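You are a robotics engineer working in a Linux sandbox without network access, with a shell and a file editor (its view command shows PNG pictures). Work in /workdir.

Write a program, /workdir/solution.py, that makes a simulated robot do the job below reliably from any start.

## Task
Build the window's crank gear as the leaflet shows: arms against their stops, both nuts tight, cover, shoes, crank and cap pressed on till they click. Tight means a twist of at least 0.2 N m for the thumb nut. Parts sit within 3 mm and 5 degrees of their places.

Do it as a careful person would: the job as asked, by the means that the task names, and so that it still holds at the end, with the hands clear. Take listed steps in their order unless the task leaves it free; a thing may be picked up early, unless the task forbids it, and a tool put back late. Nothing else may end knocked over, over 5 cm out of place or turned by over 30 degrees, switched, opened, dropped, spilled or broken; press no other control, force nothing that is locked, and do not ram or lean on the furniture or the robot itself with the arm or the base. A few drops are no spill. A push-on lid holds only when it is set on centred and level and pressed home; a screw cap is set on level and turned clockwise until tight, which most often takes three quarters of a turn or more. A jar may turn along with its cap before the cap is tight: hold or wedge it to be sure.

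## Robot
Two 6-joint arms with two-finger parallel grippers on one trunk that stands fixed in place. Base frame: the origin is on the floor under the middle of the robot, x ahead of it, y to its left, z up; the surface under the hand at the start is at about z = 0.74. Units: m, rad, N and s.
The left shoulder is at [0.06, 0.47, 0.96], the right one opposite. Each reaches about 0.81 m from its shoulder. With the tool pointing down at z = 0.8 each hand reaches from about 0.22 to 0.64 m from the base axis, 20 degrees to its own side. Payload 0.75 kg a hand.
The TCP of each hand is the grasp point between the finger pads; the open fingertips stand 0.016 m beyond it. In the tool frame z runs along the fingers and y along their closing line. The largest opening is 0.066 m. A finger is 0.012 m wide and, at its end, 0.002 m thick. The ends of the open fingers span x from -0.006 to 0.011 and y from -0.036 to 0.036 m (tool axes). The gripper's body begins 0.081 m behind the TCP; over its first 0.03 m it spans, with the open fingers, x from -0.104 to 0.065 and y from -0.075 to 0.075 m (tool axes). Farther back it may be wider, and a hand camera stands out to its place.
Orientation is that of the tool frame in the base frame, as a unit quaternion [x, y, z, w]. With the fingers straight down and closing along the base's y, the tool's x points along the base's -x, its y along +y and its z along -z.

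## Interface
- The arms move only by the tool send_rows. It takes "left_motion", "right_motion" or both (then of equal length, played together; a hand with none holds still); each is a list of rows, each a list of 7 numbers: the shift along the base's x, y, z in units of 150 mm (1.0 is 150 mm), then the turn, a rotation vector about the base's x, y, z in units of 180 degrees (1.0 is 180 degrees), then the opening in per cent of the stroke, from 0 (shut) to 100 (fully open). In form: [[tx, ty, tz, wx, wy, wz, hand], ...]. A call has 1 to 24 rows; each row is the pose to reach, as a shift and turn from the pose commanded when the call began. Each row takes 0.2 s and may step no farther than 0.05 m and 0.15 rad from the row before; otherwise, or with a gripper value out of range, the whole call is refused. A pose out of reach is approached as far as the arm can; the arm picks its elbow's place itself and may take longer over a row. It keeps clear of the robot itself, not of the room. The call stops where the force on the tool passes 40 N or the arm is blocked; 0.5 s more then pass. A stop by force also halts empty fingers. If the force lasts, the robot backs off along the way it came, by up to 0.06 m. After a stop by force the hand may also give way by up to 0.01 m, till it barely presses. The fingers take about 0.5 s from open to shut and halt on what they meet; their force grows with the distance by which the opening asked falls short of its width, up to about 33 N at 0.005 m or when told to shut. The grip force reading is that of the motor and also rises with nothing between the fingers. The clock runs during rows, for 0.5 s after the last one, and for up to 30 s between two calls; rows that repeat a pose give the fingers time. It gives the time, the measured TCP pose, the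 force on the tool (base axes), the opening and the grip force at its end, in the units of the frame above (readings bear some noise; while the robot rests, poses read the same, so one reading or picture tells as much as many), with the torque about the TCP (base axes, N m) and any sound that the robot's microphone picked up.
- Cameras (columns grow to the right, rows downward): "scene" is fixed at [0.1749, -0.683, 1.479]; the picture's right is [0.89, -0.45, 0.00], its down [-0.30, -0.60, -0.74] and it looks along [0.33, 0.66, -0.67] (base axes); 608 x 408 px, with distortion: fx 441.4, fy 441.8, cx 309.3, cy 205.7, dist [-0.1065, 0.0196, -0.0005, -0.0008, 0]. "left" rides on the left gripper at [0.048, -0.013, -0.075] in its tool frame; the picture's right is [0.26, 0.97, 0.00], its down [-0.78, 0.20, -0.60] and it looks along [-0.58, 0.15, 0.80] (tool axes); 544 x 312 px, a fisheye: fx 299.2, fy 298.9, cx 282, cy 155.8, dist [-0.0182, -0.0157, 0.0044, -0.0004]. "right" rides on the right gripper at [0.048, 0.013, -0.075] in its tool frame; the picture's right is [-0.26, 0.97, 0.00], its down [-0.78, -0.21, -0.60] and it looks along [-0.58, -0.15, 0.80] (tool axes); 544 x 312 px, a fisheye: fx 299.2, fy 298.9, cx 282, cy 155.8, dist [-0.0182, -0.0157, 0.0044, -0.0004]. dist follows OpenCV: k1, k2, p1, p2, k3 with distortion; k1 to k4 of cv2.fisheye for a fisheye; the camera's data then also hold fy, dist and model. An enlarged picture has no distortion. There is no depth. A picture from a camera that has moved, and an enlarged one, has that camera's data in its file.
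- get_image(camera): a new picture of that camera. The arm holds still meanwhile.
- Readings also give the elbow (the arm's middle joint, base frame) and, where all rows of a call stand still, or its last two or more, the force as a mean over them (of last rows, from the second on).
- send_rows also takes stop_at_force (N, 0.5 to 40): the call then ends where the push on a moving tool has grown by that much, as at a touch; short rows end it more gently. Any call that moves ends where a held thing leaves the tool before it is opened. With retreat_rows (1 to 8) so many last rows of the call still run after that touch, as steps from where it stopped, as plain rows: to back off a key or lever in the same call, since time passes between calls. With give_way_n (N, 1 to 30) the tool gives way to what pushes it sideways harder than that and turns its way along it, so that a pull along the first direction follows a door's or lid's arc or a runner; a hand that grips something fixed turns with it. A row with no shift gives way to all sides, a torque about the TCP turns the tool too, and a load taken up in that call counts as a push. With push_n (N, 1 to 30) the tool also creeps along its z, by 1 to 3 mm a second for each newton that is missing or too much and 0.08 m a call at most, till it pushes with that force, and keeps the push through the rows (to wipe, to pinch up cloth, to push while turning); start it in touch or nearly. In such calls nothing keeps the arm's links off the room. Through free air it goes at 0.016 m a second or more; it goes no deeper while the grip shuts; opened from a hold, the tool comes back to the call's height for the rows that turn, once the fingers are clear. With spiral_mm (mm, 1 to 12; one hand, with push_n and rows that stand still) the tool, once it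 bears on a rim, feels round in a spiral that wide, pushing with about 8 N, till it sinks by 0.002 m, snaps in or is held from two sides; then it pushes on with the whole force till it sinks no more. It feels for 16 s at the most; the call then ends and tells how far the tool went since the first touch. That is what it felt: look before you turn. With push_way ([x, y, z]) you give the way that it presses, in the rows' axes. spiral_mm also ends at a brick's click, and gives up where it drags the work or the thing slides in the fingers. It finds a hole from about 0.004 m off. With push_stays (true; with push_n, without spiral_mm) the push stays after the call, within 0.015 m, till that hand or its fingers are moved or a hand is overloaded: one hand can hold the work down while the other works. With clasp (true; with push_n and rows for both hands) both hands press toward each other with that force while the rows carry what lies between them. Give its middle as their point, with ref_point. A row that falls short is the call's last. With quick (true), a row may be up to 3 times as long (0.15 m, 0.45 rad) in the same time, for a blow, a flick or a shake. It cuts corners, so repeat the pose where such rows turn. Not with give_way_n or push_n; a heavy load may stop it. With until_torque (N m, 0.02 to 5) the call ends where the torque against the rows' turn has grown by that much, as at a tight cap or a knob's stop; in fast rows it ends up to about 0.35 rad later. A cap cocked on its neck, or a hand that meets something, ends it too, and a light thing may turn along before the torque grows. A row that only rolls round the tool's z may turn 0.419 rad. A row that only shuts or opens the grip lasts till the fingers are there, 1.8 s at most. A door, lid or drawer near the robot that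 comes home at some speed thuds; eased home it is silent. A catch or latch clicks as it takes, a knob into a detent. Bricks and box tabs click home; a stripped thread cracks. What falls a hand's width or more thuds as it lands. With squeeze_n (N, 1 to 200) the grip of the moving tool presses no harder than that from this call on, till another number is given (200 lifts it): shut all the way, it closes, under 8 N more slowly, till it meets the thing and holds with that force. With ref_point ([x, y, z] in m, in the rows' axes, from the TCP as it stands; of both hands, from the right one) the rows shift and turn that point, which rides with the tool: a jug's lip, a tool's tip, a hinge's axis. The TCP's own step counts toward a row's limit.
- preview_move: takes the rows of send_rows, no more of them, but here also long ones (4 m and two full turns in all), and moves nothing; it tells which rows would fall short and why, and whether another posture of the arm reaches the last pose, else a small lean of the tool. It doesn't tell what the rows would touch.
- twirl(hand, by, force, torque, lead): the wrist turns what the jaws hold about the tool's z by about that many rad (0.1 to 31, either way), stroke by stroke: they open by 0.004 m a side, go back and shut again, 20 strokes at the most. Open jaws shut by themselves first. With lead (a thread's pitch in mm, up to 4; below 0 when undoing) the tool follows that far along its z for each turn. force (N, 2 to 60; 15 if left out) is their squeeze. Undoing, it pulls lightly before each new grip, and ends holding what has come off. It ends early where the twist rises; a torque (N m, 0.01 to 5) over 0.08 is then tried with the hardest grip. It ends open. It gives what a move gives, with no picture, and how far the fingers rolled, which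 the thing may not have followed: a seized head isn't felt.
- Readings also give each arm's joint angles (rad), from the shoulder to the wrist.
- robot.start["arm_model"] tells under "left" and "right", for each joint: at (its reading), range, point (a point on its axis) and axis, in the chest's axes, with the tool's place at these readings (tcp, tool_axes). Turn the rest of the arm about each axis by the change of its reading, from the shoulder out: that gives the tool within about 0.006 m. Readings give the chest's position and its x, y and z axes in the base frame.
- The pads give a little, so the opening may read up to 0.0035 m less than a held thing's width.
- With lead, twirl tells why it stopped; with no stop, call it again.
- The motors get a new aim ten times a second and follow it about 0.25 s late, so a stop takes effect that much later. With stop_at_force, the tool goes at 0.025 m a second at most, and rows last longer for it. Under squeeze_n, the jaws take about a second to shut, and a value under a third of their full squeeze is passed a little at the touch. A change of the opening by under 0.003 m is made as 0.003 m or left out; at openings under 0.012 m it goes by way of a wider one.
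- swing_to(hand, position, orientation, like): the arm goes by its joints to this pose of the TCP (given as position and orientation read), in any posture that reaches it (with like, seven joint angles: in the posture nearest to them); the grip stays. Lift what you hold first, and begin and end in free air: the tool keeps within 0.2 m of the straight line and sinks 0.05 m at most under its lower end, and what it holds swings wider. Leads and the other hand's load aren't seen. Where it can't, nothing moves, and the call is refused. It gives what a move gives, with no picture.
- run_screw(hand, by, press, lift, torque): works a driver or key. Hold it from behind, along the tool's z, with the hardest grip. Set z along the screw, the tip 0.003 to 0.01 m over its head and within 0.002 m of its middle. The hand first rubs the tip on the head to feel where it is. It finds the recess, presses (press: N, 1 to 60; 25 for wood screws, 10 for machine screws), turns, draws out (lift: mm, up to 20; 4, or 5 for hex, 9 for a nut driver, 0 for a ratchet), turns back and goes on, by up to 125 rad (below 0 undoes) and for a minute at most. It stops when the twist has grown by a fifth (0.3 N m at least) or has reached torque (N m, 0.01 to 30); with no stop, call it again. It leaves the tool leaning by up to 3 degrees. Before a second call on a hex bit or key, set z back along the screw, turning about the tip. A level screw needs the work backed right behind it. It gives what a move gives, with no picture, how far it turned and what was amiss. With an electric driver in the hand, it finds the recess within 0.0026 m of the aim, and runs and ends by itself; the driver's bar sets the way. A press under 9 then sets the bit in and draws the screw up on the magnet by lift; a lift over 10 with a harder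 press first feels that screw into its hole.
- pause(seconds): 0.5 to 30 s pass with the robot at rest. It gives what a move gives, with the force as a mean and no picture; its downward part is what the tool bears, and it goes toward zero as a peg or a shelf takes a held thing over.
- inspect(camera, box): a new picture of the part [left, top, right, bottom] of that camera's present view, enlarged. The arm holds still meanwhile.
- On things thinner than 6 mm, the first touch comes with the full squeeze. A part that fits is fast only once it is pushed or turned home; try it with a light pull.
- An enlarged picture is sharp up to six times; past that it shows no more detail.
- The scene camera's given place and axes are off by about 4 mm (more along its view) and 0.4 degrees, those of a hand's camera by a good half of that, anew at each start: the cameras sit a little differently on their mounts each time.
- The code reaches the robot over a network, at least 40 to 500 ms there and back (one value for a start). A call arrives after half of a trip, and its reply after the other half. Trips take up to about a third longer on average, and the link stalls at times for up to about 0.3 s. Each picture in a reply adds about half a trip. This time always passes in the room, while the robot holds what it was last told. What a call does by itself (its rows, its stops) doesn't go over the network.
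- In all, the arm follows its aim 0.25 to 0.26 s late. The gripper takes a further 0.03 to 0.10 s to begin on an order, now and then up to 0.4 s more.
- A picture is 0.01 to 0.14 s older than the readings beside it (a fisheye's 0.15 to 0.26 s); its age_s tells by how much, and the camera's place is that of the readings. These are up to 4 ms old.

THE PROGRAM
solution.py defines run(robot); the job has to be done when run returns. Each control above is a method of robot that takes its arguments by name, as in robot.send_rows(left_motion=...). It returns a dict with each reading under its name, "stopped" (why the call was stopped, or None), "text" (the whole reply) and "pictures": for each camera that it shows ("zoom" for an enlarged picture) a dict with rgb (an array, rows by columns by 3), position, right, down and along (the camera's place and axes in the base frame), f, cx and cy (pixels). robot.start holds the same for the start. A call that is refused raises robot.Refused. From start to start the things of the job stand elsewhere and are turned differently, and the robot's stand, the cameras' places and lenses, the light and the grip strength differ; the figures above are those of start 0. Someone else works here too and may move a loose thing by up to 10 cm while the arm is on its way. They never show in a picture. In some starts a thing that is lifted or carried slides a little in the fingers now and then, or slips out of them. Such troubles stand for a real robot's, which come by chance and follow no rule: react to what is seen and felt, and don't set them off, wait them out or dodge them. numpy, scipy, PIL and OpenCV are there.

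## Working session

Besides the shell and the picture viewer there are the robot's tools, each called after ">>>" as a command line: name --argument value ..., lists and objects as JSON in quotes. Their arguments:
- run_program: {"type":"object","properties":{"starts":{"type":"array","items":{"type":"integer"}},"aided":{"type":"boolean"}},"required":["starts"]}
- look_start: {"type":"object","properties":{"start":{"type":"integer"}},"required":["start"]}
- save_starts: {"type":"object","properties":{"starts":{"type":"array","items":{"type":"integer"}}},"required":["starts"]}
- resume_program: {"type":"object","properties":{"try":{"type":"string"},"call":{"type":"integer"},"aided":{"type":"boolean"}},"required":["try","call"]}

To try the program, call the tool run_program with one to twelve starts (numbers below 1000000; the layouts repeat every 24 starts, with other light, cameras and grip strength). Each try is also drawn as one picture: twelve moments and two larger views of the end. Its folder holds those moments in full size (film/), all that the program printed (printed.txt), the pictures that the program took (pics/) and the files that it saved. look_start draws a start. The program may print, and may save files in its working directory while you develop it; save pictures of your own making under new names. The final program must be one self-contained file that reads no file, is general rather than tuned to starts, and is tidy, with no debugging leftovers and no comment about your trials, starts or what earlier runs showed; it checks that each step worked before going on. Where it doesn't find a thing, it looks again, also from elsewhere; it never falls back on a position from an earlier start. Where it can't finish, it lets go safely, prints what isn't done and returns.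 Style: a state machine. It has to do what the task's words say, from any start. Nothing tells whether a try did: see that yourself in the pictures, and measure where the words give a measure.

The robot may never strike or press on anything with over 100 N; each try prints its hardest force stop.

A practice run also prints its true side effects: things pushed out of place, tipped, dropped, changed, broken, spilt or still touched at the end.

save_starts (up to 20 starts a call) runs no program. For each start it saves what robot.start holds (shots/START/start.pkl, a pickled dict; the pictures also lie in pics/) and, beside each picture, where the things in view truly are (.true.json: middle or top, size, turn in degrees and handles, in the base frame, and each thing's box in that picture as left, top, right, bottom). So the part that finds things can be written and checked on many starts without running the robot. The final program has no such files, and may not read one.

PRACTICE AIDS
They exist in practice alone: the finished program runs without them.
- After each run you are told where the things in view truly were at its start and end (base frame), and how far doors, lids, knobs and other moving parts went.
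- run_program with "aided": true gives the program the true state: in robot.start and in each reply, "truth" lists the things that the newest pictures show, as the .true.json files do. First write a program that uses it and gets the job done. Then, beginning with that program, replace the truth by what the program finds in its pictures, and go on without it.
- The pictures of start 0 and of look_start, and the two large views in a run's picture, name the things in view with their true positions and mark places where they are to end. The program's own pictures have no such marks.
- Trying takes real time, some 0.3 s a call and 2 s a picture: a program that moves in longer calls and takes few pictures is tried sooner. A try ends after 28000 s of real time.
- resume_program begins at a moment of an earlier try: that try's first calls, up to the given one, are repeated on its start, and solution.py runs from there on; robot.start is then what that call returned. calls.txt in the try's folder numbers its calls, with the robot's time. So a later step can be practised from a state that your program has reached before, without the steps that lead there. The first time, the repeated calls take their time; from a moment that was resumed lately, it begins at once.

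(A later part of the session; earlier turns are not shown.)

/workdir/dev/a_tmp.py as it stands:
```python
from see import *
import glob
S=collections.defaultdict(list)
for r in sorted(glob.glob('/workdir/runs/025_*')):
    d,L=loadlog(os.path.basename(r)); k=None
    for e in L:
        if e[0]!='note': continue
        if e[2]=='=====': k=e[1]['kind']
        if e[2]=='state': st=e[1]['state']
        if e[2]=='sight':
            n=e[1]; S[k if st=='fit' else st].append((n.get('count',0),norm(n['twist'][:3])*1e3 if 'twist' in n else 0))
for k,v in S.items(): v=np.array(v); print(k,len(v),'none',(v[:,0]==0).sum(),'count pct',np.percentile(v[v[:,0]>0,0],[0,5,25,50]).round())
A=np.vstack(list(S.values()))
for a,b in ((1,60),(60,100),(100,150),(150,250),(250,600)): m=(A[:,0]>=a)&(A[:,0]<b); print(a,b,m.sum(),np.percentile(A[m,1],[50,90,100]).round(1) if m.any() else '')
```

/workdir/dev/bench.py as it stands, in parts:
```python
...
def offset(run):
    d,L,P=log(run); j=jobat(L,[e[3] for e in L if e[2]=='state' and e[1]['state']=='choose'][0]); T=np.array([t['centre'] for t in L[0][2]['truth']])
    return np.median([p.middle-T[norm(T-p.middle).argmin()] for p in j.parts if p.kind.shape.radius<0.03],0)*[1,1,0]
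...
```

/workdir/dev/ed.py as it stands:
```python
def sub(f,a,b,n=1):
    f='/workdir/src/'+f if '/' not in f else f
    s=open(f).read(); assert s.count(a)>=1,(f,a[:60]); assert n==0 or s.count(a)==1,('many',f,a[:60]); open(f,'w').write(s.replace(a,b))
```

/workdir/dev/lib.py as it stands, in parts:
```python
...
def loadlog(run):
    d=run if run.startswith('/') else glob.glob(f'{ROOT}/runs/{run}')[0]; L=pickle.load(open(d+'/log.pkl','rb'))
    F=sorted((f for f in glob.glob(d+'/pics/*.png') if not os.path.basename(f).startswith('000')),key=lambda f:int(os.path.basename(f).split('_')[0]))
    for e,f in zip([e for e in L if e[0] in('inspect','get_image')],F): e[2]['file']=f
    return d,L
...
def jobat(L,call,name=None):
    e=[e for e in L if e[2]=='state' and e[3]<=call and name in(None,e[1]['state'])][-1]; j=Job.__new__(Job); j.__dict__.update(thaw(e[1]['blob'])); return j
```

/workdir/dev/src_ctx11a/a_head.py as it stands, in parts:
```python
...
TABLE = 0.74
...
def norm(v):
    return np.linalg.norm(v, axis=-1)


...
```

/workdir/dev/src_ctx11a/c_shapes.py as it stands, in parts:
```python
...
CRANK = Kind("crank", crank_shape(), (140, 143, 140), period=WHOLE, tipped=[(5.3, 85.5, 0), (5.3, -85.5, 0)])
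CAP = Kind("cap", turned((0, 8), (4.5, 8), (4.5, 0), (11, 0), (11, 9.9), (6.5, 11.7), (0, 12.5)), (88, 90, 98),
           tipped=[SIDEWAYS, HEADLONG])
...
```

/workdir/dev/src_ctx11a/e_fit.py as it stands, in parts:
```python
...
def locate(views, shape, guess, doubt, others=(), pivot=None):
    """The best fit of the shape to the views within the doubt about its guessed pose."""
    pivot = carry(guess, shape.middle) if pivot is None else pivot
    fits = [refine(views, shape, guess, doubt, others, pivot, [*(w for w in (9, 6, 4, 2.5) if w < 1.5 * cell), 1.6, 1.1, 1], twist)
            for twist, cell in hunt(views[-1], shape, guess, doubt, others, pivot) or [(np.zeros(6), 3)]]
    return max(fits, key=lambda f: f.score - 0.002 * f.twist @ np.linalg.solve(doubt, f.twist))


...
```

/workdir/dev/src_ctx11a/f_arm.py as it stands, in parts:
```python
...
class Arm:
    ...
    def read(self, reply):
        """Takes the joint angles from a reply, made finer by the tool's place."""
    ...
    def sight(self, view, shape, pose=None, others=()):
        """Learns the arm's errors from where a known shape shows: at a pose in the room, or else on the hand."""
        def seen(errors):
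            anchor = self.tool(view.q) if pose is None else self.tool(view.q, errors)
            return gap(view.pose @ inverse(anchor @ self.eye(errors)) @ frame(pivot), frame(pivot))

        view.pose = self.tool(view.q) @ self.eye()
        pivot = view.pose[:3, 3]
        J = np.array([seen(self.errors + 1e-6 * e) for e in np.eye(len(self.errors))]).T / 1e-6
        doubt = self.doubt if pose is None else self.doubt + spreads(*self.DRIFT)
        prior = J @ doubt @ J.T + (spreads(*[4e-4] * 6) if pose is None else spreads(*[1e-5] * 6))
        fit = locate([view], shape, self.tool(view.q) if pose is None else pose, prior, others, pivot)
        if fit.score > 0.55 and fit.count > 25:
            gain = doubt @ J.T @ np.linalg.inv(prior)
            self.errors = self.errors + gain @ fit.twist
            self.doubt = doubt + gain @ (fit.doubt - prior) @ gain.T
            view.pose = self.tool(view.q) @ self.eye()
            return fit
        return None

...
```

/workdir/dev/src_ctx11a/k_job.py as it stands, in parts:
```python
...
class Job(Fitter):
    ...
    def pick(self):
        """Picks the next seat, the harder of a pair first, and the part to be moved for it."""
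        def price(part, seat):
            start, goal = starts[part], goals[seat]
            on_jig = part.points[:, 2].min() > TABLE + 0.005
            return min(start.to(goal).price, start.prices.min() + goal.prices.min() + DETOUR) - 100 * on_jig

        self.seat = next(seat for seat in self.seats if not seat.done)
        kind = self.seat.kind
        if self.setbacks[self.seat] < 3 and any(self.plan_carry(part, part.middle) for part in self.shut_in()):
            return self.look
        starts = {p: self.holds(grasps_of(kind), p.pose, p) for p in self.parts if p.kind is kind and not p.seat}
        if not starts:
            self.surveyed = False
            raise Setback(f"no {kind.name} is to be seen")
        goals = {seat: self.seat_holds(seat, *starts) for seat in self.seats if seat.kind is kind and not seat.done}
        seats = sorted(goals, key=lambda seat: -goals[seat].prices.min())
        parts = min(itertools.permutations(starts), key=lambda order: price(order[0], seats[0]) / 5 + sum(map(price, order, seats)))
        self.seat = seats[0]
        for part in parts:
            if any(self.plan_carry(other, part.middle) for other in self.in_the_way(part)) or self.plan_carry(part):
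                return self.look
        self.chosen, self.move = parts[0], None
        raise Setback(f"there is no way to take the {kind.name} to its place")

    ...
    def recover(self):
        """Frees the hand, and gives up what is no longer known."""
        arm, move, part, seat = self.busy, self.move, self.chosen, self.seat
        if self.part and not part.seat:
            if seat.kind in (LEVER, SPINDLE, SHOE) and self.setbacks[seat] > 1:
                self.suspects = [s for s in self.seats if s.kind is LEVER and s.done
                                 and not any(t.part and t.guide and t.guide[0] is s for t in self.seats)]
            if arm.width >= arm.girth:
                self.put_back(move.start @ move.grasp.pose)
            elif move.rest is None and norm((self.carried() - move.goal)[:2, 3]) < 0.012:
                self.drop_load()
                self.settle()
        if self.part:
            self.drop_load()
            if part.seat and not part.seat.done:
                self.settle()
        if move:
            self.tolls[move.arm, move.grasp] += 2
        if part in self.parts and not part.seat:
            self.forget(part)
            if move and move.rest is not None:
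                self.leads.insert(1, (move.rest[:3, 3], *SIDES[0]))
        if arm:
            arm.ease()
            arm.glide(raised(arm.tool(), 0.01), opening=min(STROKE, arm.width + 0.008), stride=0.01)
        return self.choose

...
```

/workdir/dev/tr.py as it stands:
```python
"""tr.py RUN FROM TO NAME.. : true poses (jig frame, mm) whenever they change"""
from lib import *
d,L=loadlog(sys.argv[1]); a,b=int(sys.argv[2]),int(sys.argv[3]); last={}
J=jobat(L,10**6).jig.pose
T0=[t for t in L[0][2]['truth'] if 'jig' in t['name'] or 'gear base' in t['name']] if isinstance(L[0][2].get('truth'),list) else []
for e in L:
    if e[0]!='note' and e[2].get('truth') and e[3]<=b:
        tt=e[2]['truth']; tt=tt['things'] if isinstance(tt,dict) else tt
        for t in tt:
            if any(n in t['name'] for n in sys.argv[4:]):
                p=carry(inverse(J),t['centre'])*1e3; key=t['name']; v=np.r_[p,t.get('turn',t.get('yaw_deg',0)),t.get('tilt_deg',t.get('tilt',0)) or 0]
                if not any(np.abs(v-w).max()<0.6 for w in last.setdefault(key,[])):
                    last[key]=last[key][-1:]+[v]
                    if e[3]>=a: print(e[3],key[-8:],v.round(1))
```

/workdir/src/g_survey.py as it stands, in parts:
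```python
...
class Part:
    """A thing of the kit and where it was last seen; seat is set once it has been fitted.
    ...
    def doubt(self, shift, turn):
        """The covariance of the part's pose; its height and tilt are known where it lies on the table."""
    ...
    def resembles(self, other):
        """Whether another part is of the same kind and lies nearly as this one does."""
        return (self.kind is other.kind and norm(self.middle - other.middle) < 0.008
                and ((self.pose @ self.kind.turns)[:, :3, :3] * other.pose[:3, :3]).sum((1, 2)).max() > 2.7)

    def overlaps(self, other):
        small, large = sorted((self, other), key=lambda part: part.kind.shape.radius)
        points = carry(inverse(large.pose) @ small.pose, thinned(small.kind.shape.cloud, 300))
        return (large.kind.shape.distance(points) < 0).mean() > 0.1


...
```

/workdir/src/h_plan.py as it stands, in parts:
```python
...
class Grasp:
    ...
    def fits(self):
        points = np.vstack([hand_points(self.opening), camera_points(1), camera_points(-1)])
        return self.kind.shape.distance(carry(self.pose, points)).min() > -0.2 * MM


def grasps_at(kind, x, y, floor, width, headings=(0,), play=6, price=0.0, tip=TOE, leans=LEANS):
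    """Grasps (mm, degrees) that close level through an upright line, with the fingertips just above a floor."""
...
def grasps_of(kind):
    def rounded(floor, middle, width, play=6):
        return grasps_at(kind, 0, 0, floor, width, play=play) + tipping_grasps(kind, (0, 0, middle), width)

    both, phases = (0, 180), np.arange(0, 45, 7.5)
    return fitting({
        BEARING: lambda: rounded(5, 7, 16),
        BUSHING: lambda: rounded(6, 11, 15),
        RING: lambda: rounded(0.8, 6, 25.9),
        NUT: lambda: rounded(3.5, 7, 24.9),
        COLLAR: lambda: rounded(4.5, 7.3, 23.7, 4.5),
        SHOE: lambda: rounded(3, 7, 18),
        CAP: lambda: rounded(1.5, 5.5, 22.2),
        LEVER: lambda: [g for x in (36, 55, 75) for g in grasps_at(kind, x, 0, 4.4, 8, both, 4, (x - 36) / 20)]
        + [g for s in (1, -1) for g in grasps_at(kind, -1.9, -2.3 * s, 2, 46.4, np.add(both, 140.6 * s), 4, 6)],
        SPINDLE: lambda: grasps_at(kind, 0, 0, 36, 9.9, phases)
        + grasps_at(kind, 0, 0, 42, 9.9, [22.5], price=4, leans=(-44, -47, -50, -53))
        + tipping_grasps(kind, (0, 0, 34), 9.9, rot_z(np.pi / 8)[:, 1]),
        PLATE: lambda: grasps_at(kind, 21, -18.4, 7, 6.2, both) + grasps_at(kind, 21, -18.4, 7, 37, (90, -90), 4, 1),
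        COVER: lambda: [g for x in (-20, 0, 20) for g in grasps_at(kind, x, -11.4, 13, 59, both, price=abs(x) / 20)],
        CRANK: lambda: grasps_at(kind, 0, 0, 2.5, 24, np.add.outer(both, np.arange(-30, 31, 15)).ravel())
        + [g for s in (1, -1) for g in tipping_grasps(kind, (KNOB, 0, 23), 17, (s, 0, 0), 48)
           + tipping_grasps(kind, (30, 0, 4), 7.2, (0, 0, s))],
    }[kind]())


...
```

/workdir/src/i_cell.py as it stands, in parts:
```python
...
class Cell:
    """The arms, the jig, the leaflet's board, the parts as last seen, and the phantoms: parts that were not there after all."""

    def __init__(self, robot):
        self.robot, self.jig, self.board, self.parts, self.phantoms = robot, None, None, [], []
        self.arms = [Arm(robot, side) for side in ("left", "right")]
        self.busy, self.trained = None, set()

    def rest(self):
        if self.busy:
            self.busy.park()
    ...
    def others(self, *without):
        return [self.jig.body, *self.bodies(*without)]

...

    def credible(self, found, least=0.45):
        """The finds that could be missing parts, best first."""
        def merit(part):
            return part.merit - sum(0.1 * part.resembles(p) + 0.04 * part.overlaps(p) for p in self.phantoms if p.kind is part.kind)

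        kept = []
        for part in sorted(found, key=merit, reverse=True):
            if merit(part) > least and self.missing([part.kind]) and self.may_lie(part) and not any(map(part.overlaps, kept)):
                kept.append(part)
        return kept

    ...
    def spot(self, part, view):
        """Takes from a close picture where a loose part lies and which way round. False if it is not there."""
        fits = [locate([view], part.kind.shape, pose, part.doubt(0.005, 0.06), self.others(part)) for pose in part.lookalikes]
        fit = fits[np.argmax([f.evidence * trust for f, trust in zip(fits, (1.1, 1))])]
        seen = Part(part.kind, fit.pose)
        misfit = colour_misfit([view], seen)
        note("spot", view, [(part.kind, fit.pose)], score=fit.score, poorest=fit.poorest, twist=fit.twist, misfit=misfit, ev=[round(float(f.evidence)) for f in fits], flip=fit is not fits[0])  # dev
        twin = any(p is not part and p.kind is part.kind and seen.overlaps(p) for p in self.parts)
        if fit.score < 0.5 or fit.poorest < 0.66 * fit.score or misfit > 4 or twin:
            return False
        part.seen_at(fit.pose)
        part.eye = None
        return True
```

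```bash
cd /workdir/dev; python tr.py 025_start81 700 716 plate | tr '\n' ';'; echo; sed -i 's/np.percentile(v\[v\[:,0\]>0,0\],\[0,5,25,50\]).round()/np.percentile(v[:,0],[0,5,25,50]).round()/' a_tmp.py; python a_tmp.py | tail -9; for s in 75 81 82; do echo "# $s"; awk '/align kind=shoe/{c++} c>=1' ../runs/025_start$s/notes.txt | grep -E "SETB|spot|scan|====|take|survey" | cut -c1-150 | head -12; done; cat /tmp/mc2.txt
```

```text
708 op plate [-245.3 -168.4    9.     0.     0. ];709 op plate [-245.3 -168.4    8.     0.     0. ];
shoe 50 none 0 count pct [153. 180. 230. 440.]
crank 18 none 0 count pct [ 46.  53. 214. 249.]
align 66 none 0 count pct [500. 500. 500. 500.]
cap 18 none 0 count pct [ 95. 148. 187. 253.]
1 60 17 [0.6 2.1 3.2]
60 100 7 [1.1 1.7 2.4]
100 150 5 [0.2 0.5 0.6]
150 250 77 [0.4 0.6 2.1]
250 600 719 [0.3 0.7 2.7]
# 75
994 2035s spot score=0.65 poorest=0.44 twist=[15.4 2.2 -1.9 -35.9 -7.1 -49.4] misfit=0.65 ev=[22, 27] flip=True
994 2035s SETBACK text=there is no way to take the cap to its place
998 2065s scan found=[('cap', 0.41), ('cap', 0.41), ('cap', 0.4)]
1000 2098s scan found=[('cap', 0.43), ('cap', 0.4), ('cap', 0.37)]
1002 2130s scan found=[('cap', 0.43), ('cap', 0.42), ('cap', 0.42)]
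1002 @survey
1015 2166s survey n=16
1018 2180s spot score=0.24 poorest=0.16 twist=[4.1 10.8 0.5 -1.0 -0.2 -75.5] misfit=2.19 ev=[-17, -10] flip=True
1018 2180s scan found=[('cap', 0.36), ('cap', 0.31)]
1022 2198s spot score=0.26 poorest=0.16 twist=[-0.5 -6.3 -0.8 -0.1 -0.3 159.1] misfit=2.07 ev=[-15, -7] flip=True
1022 2198s scan found=[('cap', 0.38), ('cap', 0.38), ('cap', 0.37)]
1024 2208s spot score=0.21 poorest=18.0m twist=[0.0 -0.0 0.0 0.0 0.0 -0.8] misfit=1.64 ev=[-12, -32] flip=False
# 81
1506 3024s SETBACK text=there is no way to take the cap to its place
1510 3034s scan found=[('cap', 0.56), ('cap', 0.56), ('cap', 0.46)]
1512 3067s spot score=0.68 poorest=0.62 twist=[2.1 1.0 -0.5 -0.7 2.4 0.0] misfit=0.19 ev=[30, 27] flip=False
1514 3071s spot score=0.67 poorest=0.62 twist=[0.5 -1.9 -0.5 1.0 2.8 -0.0] misfit=0.40 ev=[29, 25] flip=False
1514 3071s SETBACK text=there is no way to take the cap to its place
1518 3082s scan found=[('cap', 0.59), ('cap', 0.56), ('cap', 0.54)]
1520 3116s spot score=0.69 poorest=0.63 twist=[1.3 0.9 -0.4 -0.5 1.7 0.0] misfit=0.19 ev=[30, 27] flip=False
1522 3120s spot score=0.67 poorest=0.62 twist=[-0.2 -1.1 0.2 -0.2 1.4 -0.0] misfit=0.31 ev=[29, 25] flip=False
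1522 3120s ===== kind=cap moves=[('left', 0.6)] lean=16.79
1525 3125s take score=0.61 twist=[-0.8 0.1 -0.4 -1.0 2.8 0.0] swell=-0.6m
1527 3128s take score=0.45 twist=[-0.7 0.3 0.4 1.4 1.5 -0.0] swell=1.1m
1532 3135s take score=0.47 twist=[-0.8 0.9 1.3 2.5 1.4 -0.0] swell=2.3m
# 82
987 2122s take score=0.75 twist=[-0.1 0.3 -1.2 -7.9 10.5 -0.0] swell=-0.5m
989 2124s take score=0.77 twist=[0.3 0.2 -0.9 4.1 6.2 -0.0] swell=-0.6m
994 2132s take score=0.67 twist=[0.4 0.1 -0.6 2.0 3.9 0.0] swell=-0.5m
1002 2148s SETBACK text=there is no way to take the cap to its place
1006 2168s scan found=[('cap', 0.53), ('cap', 0.48), ('cap', 0.44)]
1008 2202s spot score=0.48 poorest=0.24 twist=[2.2 17.2 1.4 324.5 -117.5 218.6] misfit=0.84 ev=[11, 1] flip=False
1008 2202s scan found=[('cap', 0.5), ('cap', 0.48), ('cap', 0.46)]
1010 2234s spot score=0.88 poorest=0.54 twist=[-0.9 5.3 3.9 -3.8 39.6 8.6] misfit=1.05 ev=[55, 11] flip=False
1010 2234s scan found=[('cap', 0.53), ('cap', 0.43), ('cap', 0.41)]
1012 2266s spot score=0.94 poorest=0.34 twist=[-8.2 3.3 -2.7 2.4 22.2 -6.7] misfit=1.64 ev=[40, 16] flip=False
1012 2266s scan found=[('cap', 0.49), ('cap', 0.45), ('cap', 0.43)]
1017 2311s spot score=0.61 poorest=0.32 twist=[-6.7 6.8 -1.9 2.2 -44.7 -7.5] misfit=0.65 ev=[6, 23] flip=True
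```

```bash
cd /workdir/dev; python tr.py 025_start81 640 710 plate | tail -4 | tr '\n' ';'; python see.py 025_start81 707:spot 709:take s=1.2 w=0 c=2; cp /tmp/m.png /tmp/m1.png; python see.py 025_start81 1522:spot 1527:take 1532:take s=3 w=300 h=260 c=6 raw=2; cp /tmp/m.png /tmp/m2.png; python see.py 025_start75 994:spot 998:scan 1018:spot s=3 w=300 h=260 c=6 raw=2; python - <<'E'
import cv2,numpy as np
I=[cv2.imread(f) for f in('/tmp/m1.png','/tmp/m2.png','/tmp/m.png')]; w=max(i.shape[1] for i in I)
cv2.imwrite('/tmp/m.png',np.vstack([np.pad(i,((0,0),(0,w-i.shape[1]),(0,0))) for i in I]))
E
grep -E "SETB|spot|scan|====|take|survey" ../runs/025_start82/notes.txt | awk '$1>1017' | cut -c1-140 | head -12
```

```text
697 op plate [-208.2 -213.3   29.     0.    15. ];698 op plate [-212.2 -212.4    8.     0.     0. ];708 op plate [-245.3 -168.4    9.     0.     0. ];709 op plate [-245.3 -168.4    8.     0.     0. ];1019 2345s spot score=0.40 poorest=0.30 twist=[-0.5 -9.4 -6.6 6.5 77.7 273.0] misfit=1.91 ev=[5, 5] flip=False
1019 2345s scan found=[('cap', 0.55), ('cap', 0.55), ('cap', 0.48)]
1021 2377s spot score=0.71 poorest=0.60 twist=[-7.7 -7.4 3.3 7.3 -38.1 -8.1] misfit=0.81 ev=[16, 30] flip=True
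1023 2393s spot score=0.74 poorest=0.52 twist=[-6.0 -6.6 -3.6 33.4 -100.2 -36.3] misfit=1.49 ev=[25, 47] flip=True
1023 2393s ===== kind=cap moves=[('right', 7.7)] lean=-83.1m
1026 2412s take score=0.31 twist=[4.3 3.7 -1.4 13.0 46.2 -8.3] swell=-2.5m
1026 2412s SETBACK text=the cap is not under the hand
1031 2420s scan found=[('cap', 0.48), ('cap', 0.48), ('cap', 0.46)]
1033 2454s spot score=0.38 poorest=0.27 twist=[0.3 -1.1 -2.2 4.9 0.6 155.6] misfit=0.77 ev=[-2, 3] flip=True
1033 2454s scan found=[('cap', 0.33)]
1035 2467s spot score=0.65 poorest=0.47 twist=[7.6 -7.1 -2.1 161.0 -203.2 159.6] misfit=1.25 ev=[27, 21] flip=False
1035 2467s scan found=[('cap', 0.46), ('cap', 0.46), ('cap', 0.45)]
```

View /tmp/m.png

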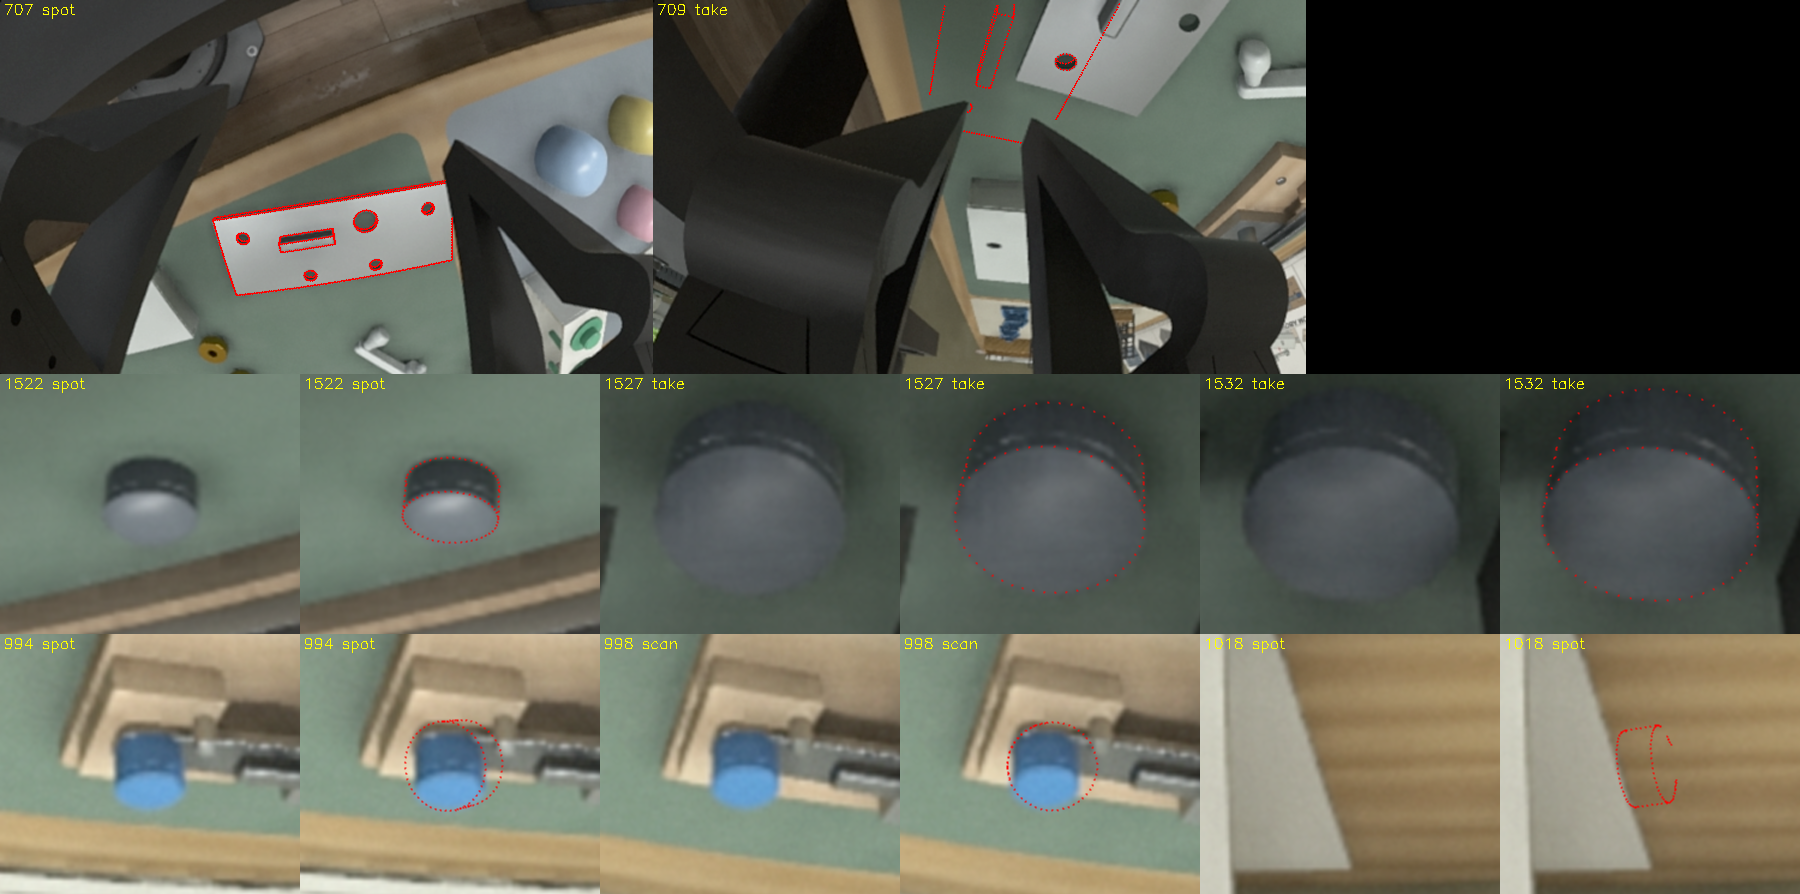

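```bash
cd /workdir/dev; cat > a_tmp.py <<'E'
from see import *
from bench import offset
import glob
for r in sorted(glob.glob('/workdir/runs/025_*')):
    run=os.path.basename(r); d,L=loadlog(run); off=offset(run)
    T=[(e[3],np.array(t['centre'])+off) for e in L if e[0]!='note' for t in (e[2].get('truth') or []) if t['name']=='crank cap']
    if not T: print(run,'no truth'); continue
    c=T[0][1]; s=f'{run[9:]} cap{(c-off)[:2].round(2)} '
    j=jobat(L,[e[3] for e in L if e[2]=='state' and e[1]['state']=='choose'][0])
    s+='scene:'+str([(round(float(p.merit),2),round(norm(p.middle-c)*1e3)) for p in j.parts if p.kind is CAP])+' finds:'+str([(p.kind.name[-3:],round(float(p.merit),2),round(norm(p.middle-c)*1e3)) for p in j.finds][:3])+' spots:'
    for e in L:
        if e[2]=='spot' and e[1]['items'][0][0]=='cap':
            n=e[1]; p=Part(CAP,n['items'][0][1]); ok=n['score']>=.5 and n['poorest']>=.66*n['score'] and n['misfit']<=4
            if ok or norm(p.middle-c)<0.012: s+=f" {e[3]}{'+' if ok else '-'}({n['score']:.2f},{n['poorest']:.2f},m{n['misfit']:.1f},e{max(n['ev'])},z{p.pose[2,2]:.1f},d{norm(p.middle-c)*1e3:.0f})"
    print(s)
E
python a_tmp.py; cat /tmp/mc2.txt
```

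```text
025_start72 no truth
025_start73 no truth
025_start74 no truth
025_start75 no truth
025_start76 no truth
025_start77 no truth
025_start78 no truth
025_start79 no truth
025_start80 no truth
025_start81 no truth
025_start82 no truth
025_start83 no truth
('thumb nut', 0, 'front') 2/2 2s   OK: ['  nut:r3(35,35)']
('thumb nut', 1, 'front') 2/2 16s   OK: ['  nut:l4(-30,34)  nut:r2(30,30)']
('thumb nut', 2, 'front') 2/2 32s   OK: ['  nut:l8(45,-31)  nut:r3(-40,24)  nut:l2(30,30)']
('collar', 0, 'front') 2/2 2s   OK: [' llar:l2(17,17)']
('collar', 1, 'front') 2/2 15s   OK: [' llar:l5(-30,34) llar:l1(24,24)']
('collar', 2, 'front') 2/2 31s   OK: [' llar:l8(45,-31) llar:r3(-40,24) llar:l1(17,17)']
('cap', 0, 'front') 2/2 1s   OK: [' cap:l2(17,17)']
('cap', 1, 'front') 2/2 13s   OK: [' cap:l2(-40,24) cap:l1(17,17)']
('cap', 2, 'front') 2/2 28s   OK: [' cap:r7(45,-31) cap:r3(-40,24) cap:l1(17,17)']
```

```bash
cd /workdir/dev; python - <<'E'
s=open('a_tmp.py').read()
s=s.replace("""    T=[(e[3],np.array(t['centre'])+off) for e in L if e[0]!='note' for t in (e[2].get('truth') or []) if t['name']=='crank cap']
""","""    T=[(e[3],Part(CAP,e[1]['items'][0][1]).middle) for e in L if e[2]=='take' and e[1]['items'][0][0]=='cap' and e[1]['items'][0][1][2,3]<0.75][::-1]
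    if not T: T=[(0,p.middle) for p in jobat(L,10**6).parts if p.kind is CAP]
""")
open('a_tmp.py','w').write(s)
E
python a_tmp.py | cut -c1-520
```

```text
72 cap[0.48 0.13] scene:[(0.68, 3)] finds:[] spots:
73 cap[0.47 0.21] scene:[] finds:[('cap', 0.61, 1), ('cap', 0.58, 385), ('cap', 0.49, 251)] spots: 34+(0.72,0.58,m0.3,e33,z1.0,d1) 1130+(0.72,0.59,m0.3,e34,z1.0,d2)
74 cap[0.4  0.14] scene:[(0.72, 2)] finds:[] spots: 1123+(0.71,0.67,m0.4,e32,z1.0,d1)
75 cap[0.5  0.13] scene:[] finds:[('ing', 0.58, 459), ('cap', 0.54, 286), ('cap', 0.52, 502)] spots: 32+(0.53,0.38,m1.7,e16,z-0.0,d461) 788+(0.57,0.41,m0.9,e25,z-0.5,d304) 994+(0.65,0.44,m0.7,e27,z0.5,d303) 1034+(0.62,0.50,m0.8,e20,z1.0,d3) 1039+(0.78,0.68,m0.5,e39,z1.0,d1)
76 cap[0.42 0.04] scene:[(0.72, 5)] finds:[] spots: 853+(0.71,0.68,m0.6,e32,z1.0,d2)
77 cap[0.55 0.25] scene:[(0.68, 7)] finds:[] spots: 1017+(0.62,0.58,m0.4,e25,z1.0,d0)
78 cap[0.33 0.12] scene:[] finds:[('cap', 0.62, 319), ('cap', 0.61, 1), ('cap', 0.48, 105)] spots: 35+(0.65,0.57,m0.2,e27,z1.0,d5) 972+(0.70,0.55,m0.3,e31,z1.0,d1)
79 cap[0.44 0.23] scene:[(0.67, 2)] finds:[('hoe', 0.66, 384), ('hoe', 0.45, 543), ('dle', 0.43, 555)] spots:
80 cap[0.45 0.13] scene:[] finds:[('cap', 0.65, 4), ('cap', 0.52, 417)] spots: 28+(0.65,0.62,m0.2,e27,z1.0,d2) 1020+(0.67,0.65,m0.3,e29,z1.0,d1)
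81 cap[0.46 0.07] scene:[(0.68, 1)] finds:[] spots: 1512+(0.68,0.62,m0.2,e30,z1.0,d3) 1514+(0.67,0.62,m0.4,e29,z1.0,d4) 1520+(0.69,0.63,m0.2,e30,z1.0,d2) 1522+(0.67,0.62,m0.3,e29,z1.0,d2)
82 cap[0.41 0.09] scene:[] finds:[('cap', 0.61, 4), ('cap', 0.46, 486), ('cap', 0.42, 466)] spots: 34+(0.67,0.63,m0.4,e29,z1.0,d3) 378+(0.58,0.56,m0.4,e23,z-0.6,d239) 382+(0.64,0.49,m0.6,e32,z0.8,d240) 1021+(0.71,0.60,m0.8,e30,z-0.7,d267) 1023+(0.74,0.52,m1.5,e47,z0.8,d270) 1035+(0.65,0.47,m1.2,e27,z0.5,d308) 1051+(0.68,0.66,m0.3,e29,z1.0,d2) 1053+(0.67,0.63,m0.5,e29,z1.0,d2)
83 cap[0.39 0.1 ] scene:[(0.74, 0)] finds:[] spots:
```

```bash
cd /workdir/dev; grep -h -c review ../runs/025_*/notes.txt | tr '\n' ' '; echo; for f in ../runs/025_*/notes.txt; do grep review $f | awk -v f=${f:17:2} '{s=$0; sub(/.*score=/,"",s); if (s+0<0.56 || s ~ /^[0-9.]*m /) print f,$0}' | cut -c1-120; done; sed -n '/^3[5-9][0-9] /p' ../runs/025_start82/notes.txt | grep -v "@" | cut -c1-130 | head -30
```

```text
24 16 23 33 18 19 24 36 15 27 27 23 
75 265 534s review kind=cap score=0.54 poorest=0.50 twist=[5.2 -7.8 2.9 -0.0 -0.4 -66.0]
75 774 1564s review kind=cap score=0.23 poorest=93.9m twist=[-4.4 -6.2 -0.2 -0.0 0.2 46.2]
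77 56 156s review kind=cap score=0.54 poorest=0.43 twist=[-0.5 -7.2 -0.6 0.6 1.8 -0.0]
82 48 124s review kind=spacer ring score=0.16 poorest=0.12 twist=[-2.4 -0.1 -1.3 0.6 -0.2 -0.0]
82 374 709s review kind=cap score=0.32 poorest=0.26 twist=[-6.1 3.7 -0.8 -1.7 -0.1 0.0]
83 69 156s review kind=shoe score=0.25 poorest=52.3m twist=[-3.6 13.0 3.8 -0.3 0.4 0.0]
352 672s take score=0.87 twist=[0.3 0.7 -0.2 -0.7 7.0 0.5] swell=-0.5m
354 674s take score=0.84 twist=[0.5 1.2 0.1 1.8 5.6 0.7] swell=-0.4m
359 682s take score=0.81 twist=[0.2 1.0 -0.1 1.0 6.3 1.3] swell=-0.3m
359 682s landed miss=[-0.5 0.7 -2.0]
364 692s take score=0.82 twist=[0.1 1.1 -0.1 1.2 6.0 1.1] swell=-0.4m
364 692s landed miss=[0.5 1.5 -1.0]
365 694s closed width=[6.2] want=6.2m
367 696s study score=0.72 twist=[-0.0 -0.1 -0.4 1.7 -13.3 -7.0] lscore=0.75 width=[6.2]
368 699s event text=['stopped in row 6 (right hand): the held thing left the tool; the commanded pose is now the measured one']
369 700s SETBACK text=what the right hand held has slipped out
374 709s review kind=crank score=0.70 poorest=0.64 twist=[-3.0 -4.6 -1.5 -0.2 -1.4 -0.5]
374 709s review kind=thumb nut score=0.84 poorest=0.80 twist=[-1.7 -1.8 -1.0 -1.1 1.9 -0.0]
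374 709s review kind=cap score=0.32 poorest=0.26 twist=[-6.1 3.7 -0.8 -1.7 -0.1 0.0]
374 709s scan found=[('cap', 0.5), ('cap', 0.5), ('cap', 0.49)]
376 742s spot score=0.46 poorest=0.34 twist=[10.4 -2.7 -3.1 86.3 -4.3 -208.6] misfit=0.72 ev=[10, 4] flip=False
376 742s review kind=thumb nut score=0.89 poorest=0.86 twist=[0.8 0.6 -0.2 1.3 1.4 -0.0]
376 742s review kind=thumb nut score=0.82 poorest=0.78 twist=[0.7 0.2 -1.5 0.9 -0.8 0.0]
376 742s scan found=[('cap', 0.58), ('top plate', 0.54), ('cap', 0.53)]
378 776s spot score=0.58 poorest=0.56 twist=[-12.8 -8.2 3.0 -95.8 -83.5 168.7] misfit=0.43 ev=[22, 23] flip=False
380 780s spot score=0.74 poorest=0.66 twist=[-0.7 4.9 -4.0 9.7 -9.5 1.6] misfit=0.29 ev=[196, 78] flip=False
382 794s spot score=0.64 poorest=0.49 twist=[9.8 4.1 -1.0 137.1 -334.3 -44.8] misfit=0.57 ev=[26, 32] flip=True
384 811s spot score=0.73 poorest=0.66 twist=[0.6 0.8 -0.8 5.0 -4.4 4.7] misfit=0.33 ev=[191, 78] flip=False
384 811s review kind=cover score=0.82 poorest=0.57 twist=[-1.2 -1.5 -1.4 -4.1 5.2 0.1]
384 811s review kind=crank score=0.70 poorest=0.62 twist=[-0.3 0.0 -0.6 0.1 -1.2 -5.9]
384 811s ===== kind=top plate moves=[('right', 1.9)] lean=29.23
387 817s take score=0.86 twist=[-0.7 0.2 1.6 -5.5 14.7 -6.1] swell=0.2m
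389 819s take score=0.86 twist=[-0.8 0.6 1.5 -5.1 11.5 -4.9] swell=0.0m
394 827s take score=0.81 twist=[-1.0 0.7 1.4 -6.4 13.7 -4.3] swell=-0.1m
394 827s landed miss=[0.7 0.2 0.4]
395 829s closed width=[6.2] want=6.2m
```

```bash
cd /workdir/dev; cat > a_tmp.py <<'E'
from see import *
import glob
for s in (73,74,75,76,77,78,80,81,82):
    d,L=loadlog(f'025_start{s}'); out=f'{s}'; last=None; ax=None; st=None; kind=None; lastkey=None
    for e in L:
        if e[2]=='=====': kind=e[1]['kind']
        if e[2]=='state': st=e[1]['state']
        if e[0]=='note': continue
        for t in e[2].get('truth') or []:
            if 'foot bearing' in t['name'] and t['centre'][2]<0.7585 and t['centre'][2]>0.757: ax=np.array(t['centre'])
            if 'crank' in t['name'] and 'cap' not in t['name'] and abs(t['centre'][2]-0.8295)<0.002 and norm((t['centre']-ax)[:2])<0.04:
                yaw=np.radians(t.get('turn',t.get('yaw_deg'))); v=(np.array(t['centre'])-ax)[:2]*1e3-28*np.array([np.cos(yaw),np.sin(yaw)])
                if last is None or norm(v-last)>1.2: out+=f" {e[3]}{st[:3]}{kind[-2:]}({v[0]:.0f},{v[1]:.0f})"; last=v
    print(out)
print({k:v for k,v in t.items()})
E
python a_tmp.py | cut -c1-400; cat ../start0/pics/000_scene.true.json 2>/dev/null | head -c 600; ls ../start0/pics ../start0
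```

```text
../start0:
pics

../start0/pics:
000_left.json
000_left.png
000_right.json
000_right.png
000_scene.json
000_scene.pngAttributeError: 'NoneType' object has no attribute 'radians'

The above exception was the direct cause of the following exception:

Traceback (most recent call last):
  File "/workdir/dev/a_tmp.py", line 12, in <module>
    yaw=np.radians(t.get('turn',t.get('yaw_deg'))); v=(np.array(t['centre'])-ax)[:2]*1e3-28*np.array([np.cos(yaw),np.sin(yaw)])
TypeError: loop of ufunc does not support argument 0 of type NoneType which has no callable radians method
```

View /workdir/runs/025_start80/film.png

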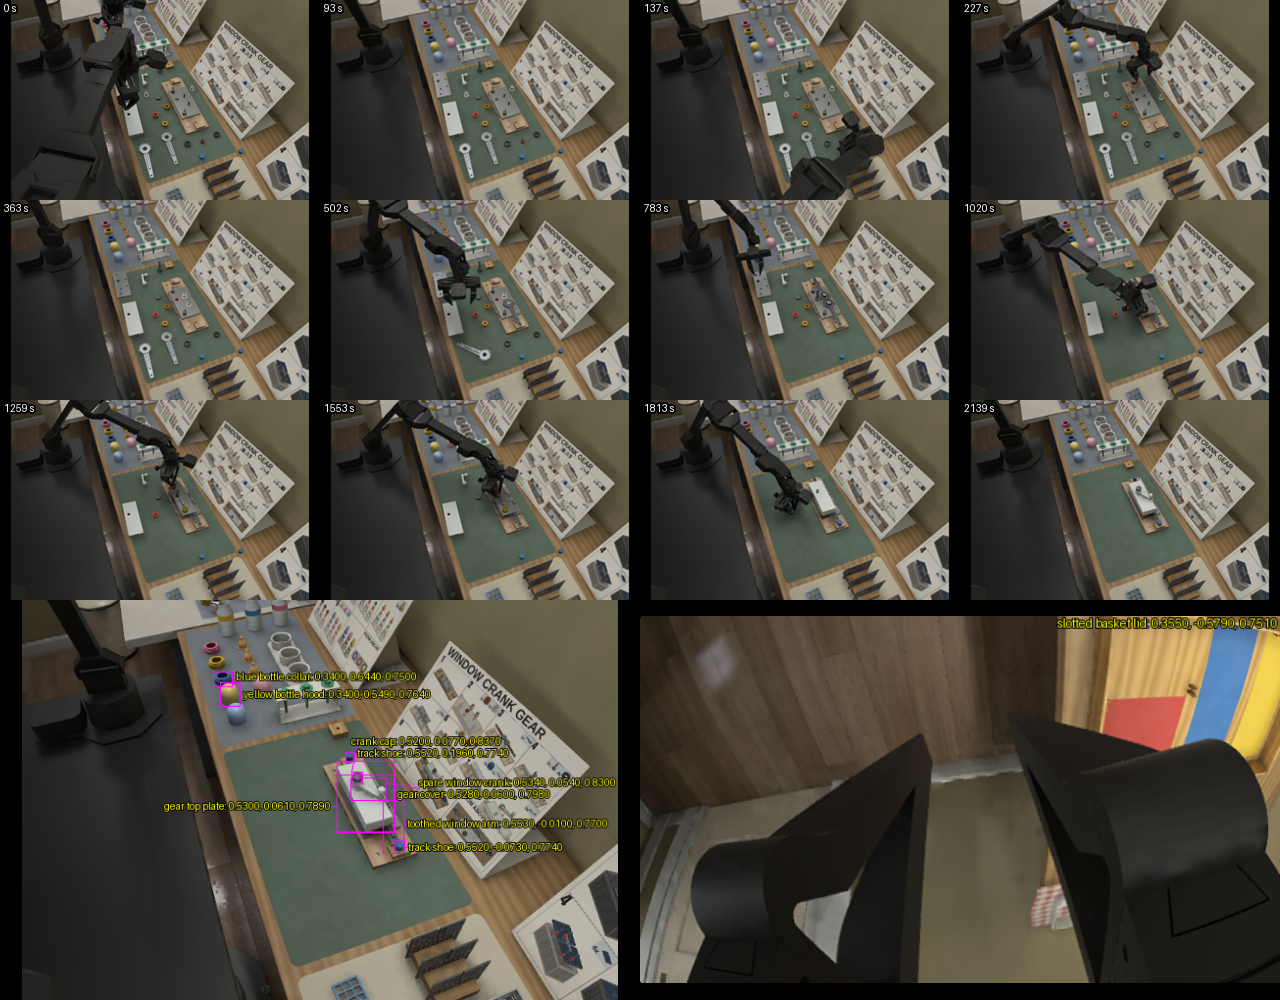

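```bash
cd /workdir/dev; python - <<'E'
from see import *
d,L=loadlog('025_start80'); print([t for t in L[0][2]['truth'] if 'crank' in t['name']])
E
sed -i "s/t.get('turn',t.get('yaw_deg'))/[t[k] for k in t if 'turn' in k or 'yaw' in k][0]/" a_tmp.py; python a_tmp.py | cut -c1-400 | head -9
```

```text
[{'name': 'spare window crank', 'centre': [0.426, 0.261, 0.75], 'size': [0.08, 0.024, 0.03], 'yaw': 79.0, 'tilt': 85, 'foot_top_z': [0.733, 0.767]}]
73 1096fitnk(0,-1) 1103fitnk(2,-3) 1116prenk(1,-2) 1150fitap(0,-1) 1152fitap(1,-2) 1153fitap(-1,-1) 1154fitap(0,-2) 1155fitap(-1,-1)
74 1068fitnk(2,-2) 1070fitnk(2,0) 1075fitnk(3,-3) 1088prenk(1,-1) 1091prenk(-1,2) 1092prenk(0,-0) 1093prenk(2,-2) 1146fitap(2,-1) 1148fitap(1,0) 1149fitap(2,0) 1151fitap(2,-3)
75 963fitnk(2,-3) 975prenk(2,-1) 976prenk(1,-0) 978prenk(0,1) 979prenk(2,-3) 1059fitap(0,-0) 1060fitap(2,-2) 1062fitap(2,-1) 1064fitap(1,0) 1066fitap(1,-1) 1067fitap(2,-4) 1085aliap(3,-4)
76 823fitnk(-1,-4) 828fitnk(0,-3) 841alink(1,-4) 842alink(0,-3) 844alink(1,-4) 876fitap(1,0) 878fitap(-1,-0) 881fitap(0,-1)
77 980fitnk(1,-1) 981fitnk(2,-2) 982fitnk(1,-1) 985fitnk(-0,-2) 988fitnk(2,-2) 1003prenk(-2,1) 1004prenk(-1,0) 1005prenk(2,-2) 1040fitap(0,-1) 1043fitap(1,0) 1045fitap(3,-3)
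78 939fitnk(-2,-2) 945fitnk(1,-2) 958prenk(-0,-2) 960prenk(-1,-1) 962prenk(2,-2) 994fitap(1,-1) 996fitap(-0,-2) 997fitap(-1,-1) 1000fitap(2,-2)
80 1006fitnk(0,-2) 1009fitnk(3,-3) 1045fitap(4,-4)
81 1456fitnk(0,-2) 1460fitnk(-1,-3) 1463fitnk(3,-4) 1475prenk(0,-3) 1476prenk(1,-4) 1478prenk(0,-1) 1479prenk(2,-3) 1497alink(3,-4) 1545fitap(5,-4) 1546fitap(3,-3) 1547fitap(-1,-1) 1548fitap(-0,-2) 1550fitap(2,-1) 1553fitap(5,-4)
82 957fitnk(2,-5) 969prenk(2,-2) 972prenk(0,0) 974prenk(3,-4) 1074fitap(2,-3) 1076fitap(0,-1) 1077fitap(1,0) 1079fitap(-1,-1) 1080fitap(1,-1) 1081fitap(2,-2)
```

```bash
cd /workdir/dev; cat > a_tmp.py <<'E'
from ed import sub
sub('f_arm.py','fit.count > 25:','fit.count > (25 if pose is None else 90):')
sub('h_plan.py','grasps_at(kind, 21, -18.4, 7, 6.2, both) + grasps_at(kind, 21, -18.4, 7, 37, (90, -90), 4, 1)','grasps_at(kind, 21, -18.4, 7, 37, (90, -90), 4) + grasps_at(kind, 21, -18.4, 7, 6.2, both, price=4)')
sub('i_cell.py','''    """The arms, the jig, the leaflet's board, the parts as last seen, and the phantoms: parts that were not there after all."""
''','''    """The arms, the jig, the leaflet's board and the parts as last seen.

    Phantoms are parts that were not there after all, and upset are the kinds that may lie any way up."""
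''')
sub('i_cell.py','self.busy, self.trained = None, set()','self.busy, self.trained, self.upset = None, set(), {CRANK}')
sub('i_cell.py','''    def credible(self, found, least=0.45):''','''    def odd(self, kind, pose):
        """Whether a part lies as it could only after a fall, though none of its kind is known to have had one."""
        return kind not in self.upset and (pose[2, 2] < 0.95 or pose[2, 3] > TABLE + 0.004)

    def credible(self, found, least=0.45):''')
sub('i_cell.py','''            return part.merit - sum(0.1 * part.resembles(p) + 0.04 * part.overlaps(p) for p in self.phantoms if p.kind is part.kind)''',
'''            doubts = (0.1 * part.resembles(p) + 0.04 * part.overlaps(p) for p in self.phantoms if p.kind is part.kind)
            return part.merit - sum(doubts) - 0.2 * self.odd(part.kind, part.pose)''')
sub('i_cell.py','''        fits = [locate([view], part.kind.shape, pose, part.doubt(0.005, 0.06), self.others(part)) for pose in part.lookalikes]
        fit = fits[np.argmax([f.evidence * trust for f, trust in zip(fits, (1.1, 1))])]
''','''        fits = [locate([view], part.kind.shape, pose, part.doubt(0.005, 0.06), self.others(part)) for pose in part.lookalikes]
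        fit = max(fits, key=lambda f: f.evidence * (1.1 if f is fits[0] else 1) * (0.6 if self.odd(part.kind, f.pose) else 1))
''')
sub('k_job.py','''            self.surveyed = False
            raise''','''            self.surveyed = False
            self.upset.add(kind)
            raise''')
sub('k_job.py','''        if self.part and not part.seat:
            if seat''','''        if part:
            self.upset.add(part.kind)
        if self.part and not part.seat:
            if seat''')
E
python a_tmp.py; cat brief.py | head -30; cd ..; python dev/brief.py '025_start7[4-8]' | cut -c1-170 | head -5
```

```text
"""brief.py RUN... : one line per carry"""
import sys,glob,re
for pat in sys.argv[1:]:
  for d in sorted(glob.glob(f'/workdir/runs/{pat}'),key=lambda s:int(s.split('start')[-1])):
    print('##',d.split('/')[-1]); line=''; last={}
    def flush():
        global line
        if line: print(line)
        line=''
    for l in open(d+'/notes.txt'):
        p=l.split()
        if len(p)<3 or 'stops so far' in l and 'stopped' not in l: continue
        tag=p[2]; g=lambda k:(re.search(k+r'=(\[.*?\]|\S+)',l) or [0,''])[1]
        if tag=='=====': flush(); line=f"{p[0]} {p[1]} {l.split('kind=')[1].split(' moves')[0][-7:]} "+''.join(f'{a[0]}{b}' for a,b in re.findall(r"'(\w+)', ([\d.]+)",l))+f" L{g('lean')[:2]} "; prev=''
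        elif tag=='landed': line+='.'
        elif tag=='peck':
            line+='p' if prev!='peck' else ''
        elif tag=='down': last=g('off').strip('[]').split()[2]
        elif tag=='check': line+=f" chk{g('score')}[{' '.join(g('twist').strip('[]').split()[2:])}]"
        elif tag=='study' and 'SLID' in l: line+=' S'+re.sub(r'\.\d','',g('SLID'))
        elif tag=='event' and 'torque' in l: line+='T'
        elif tag in('SETBACK','EXC','event','survey','NOTE'): line+=f' <{p[0]} {tag} '+' '.join(p[3:]).replace('text=','').replace('stopped=','')[:(45 if tag!='EXC' else 600)]+'>'
        if prev=='down' and tag!='down' if 'prev' in dir() else 0: line+=f'v{last} '
        prev=tag
    flush()
## 025_start74
 <16 survey n=17>
28 91s bearing r1.3 L23 .pv4.5  chk0.72[-0.1 -7.7 1.8 -0.0]
71 177s bushing l4.1 L35 .ppppv4.7 ppppppv-0.7  chk0.65[0.4 -5.3 -0.6 0.0]
171 361s bushing r1.9 L24 .pv0.4  chk0.58[0.6 5.1 -5.8 0.0]
```

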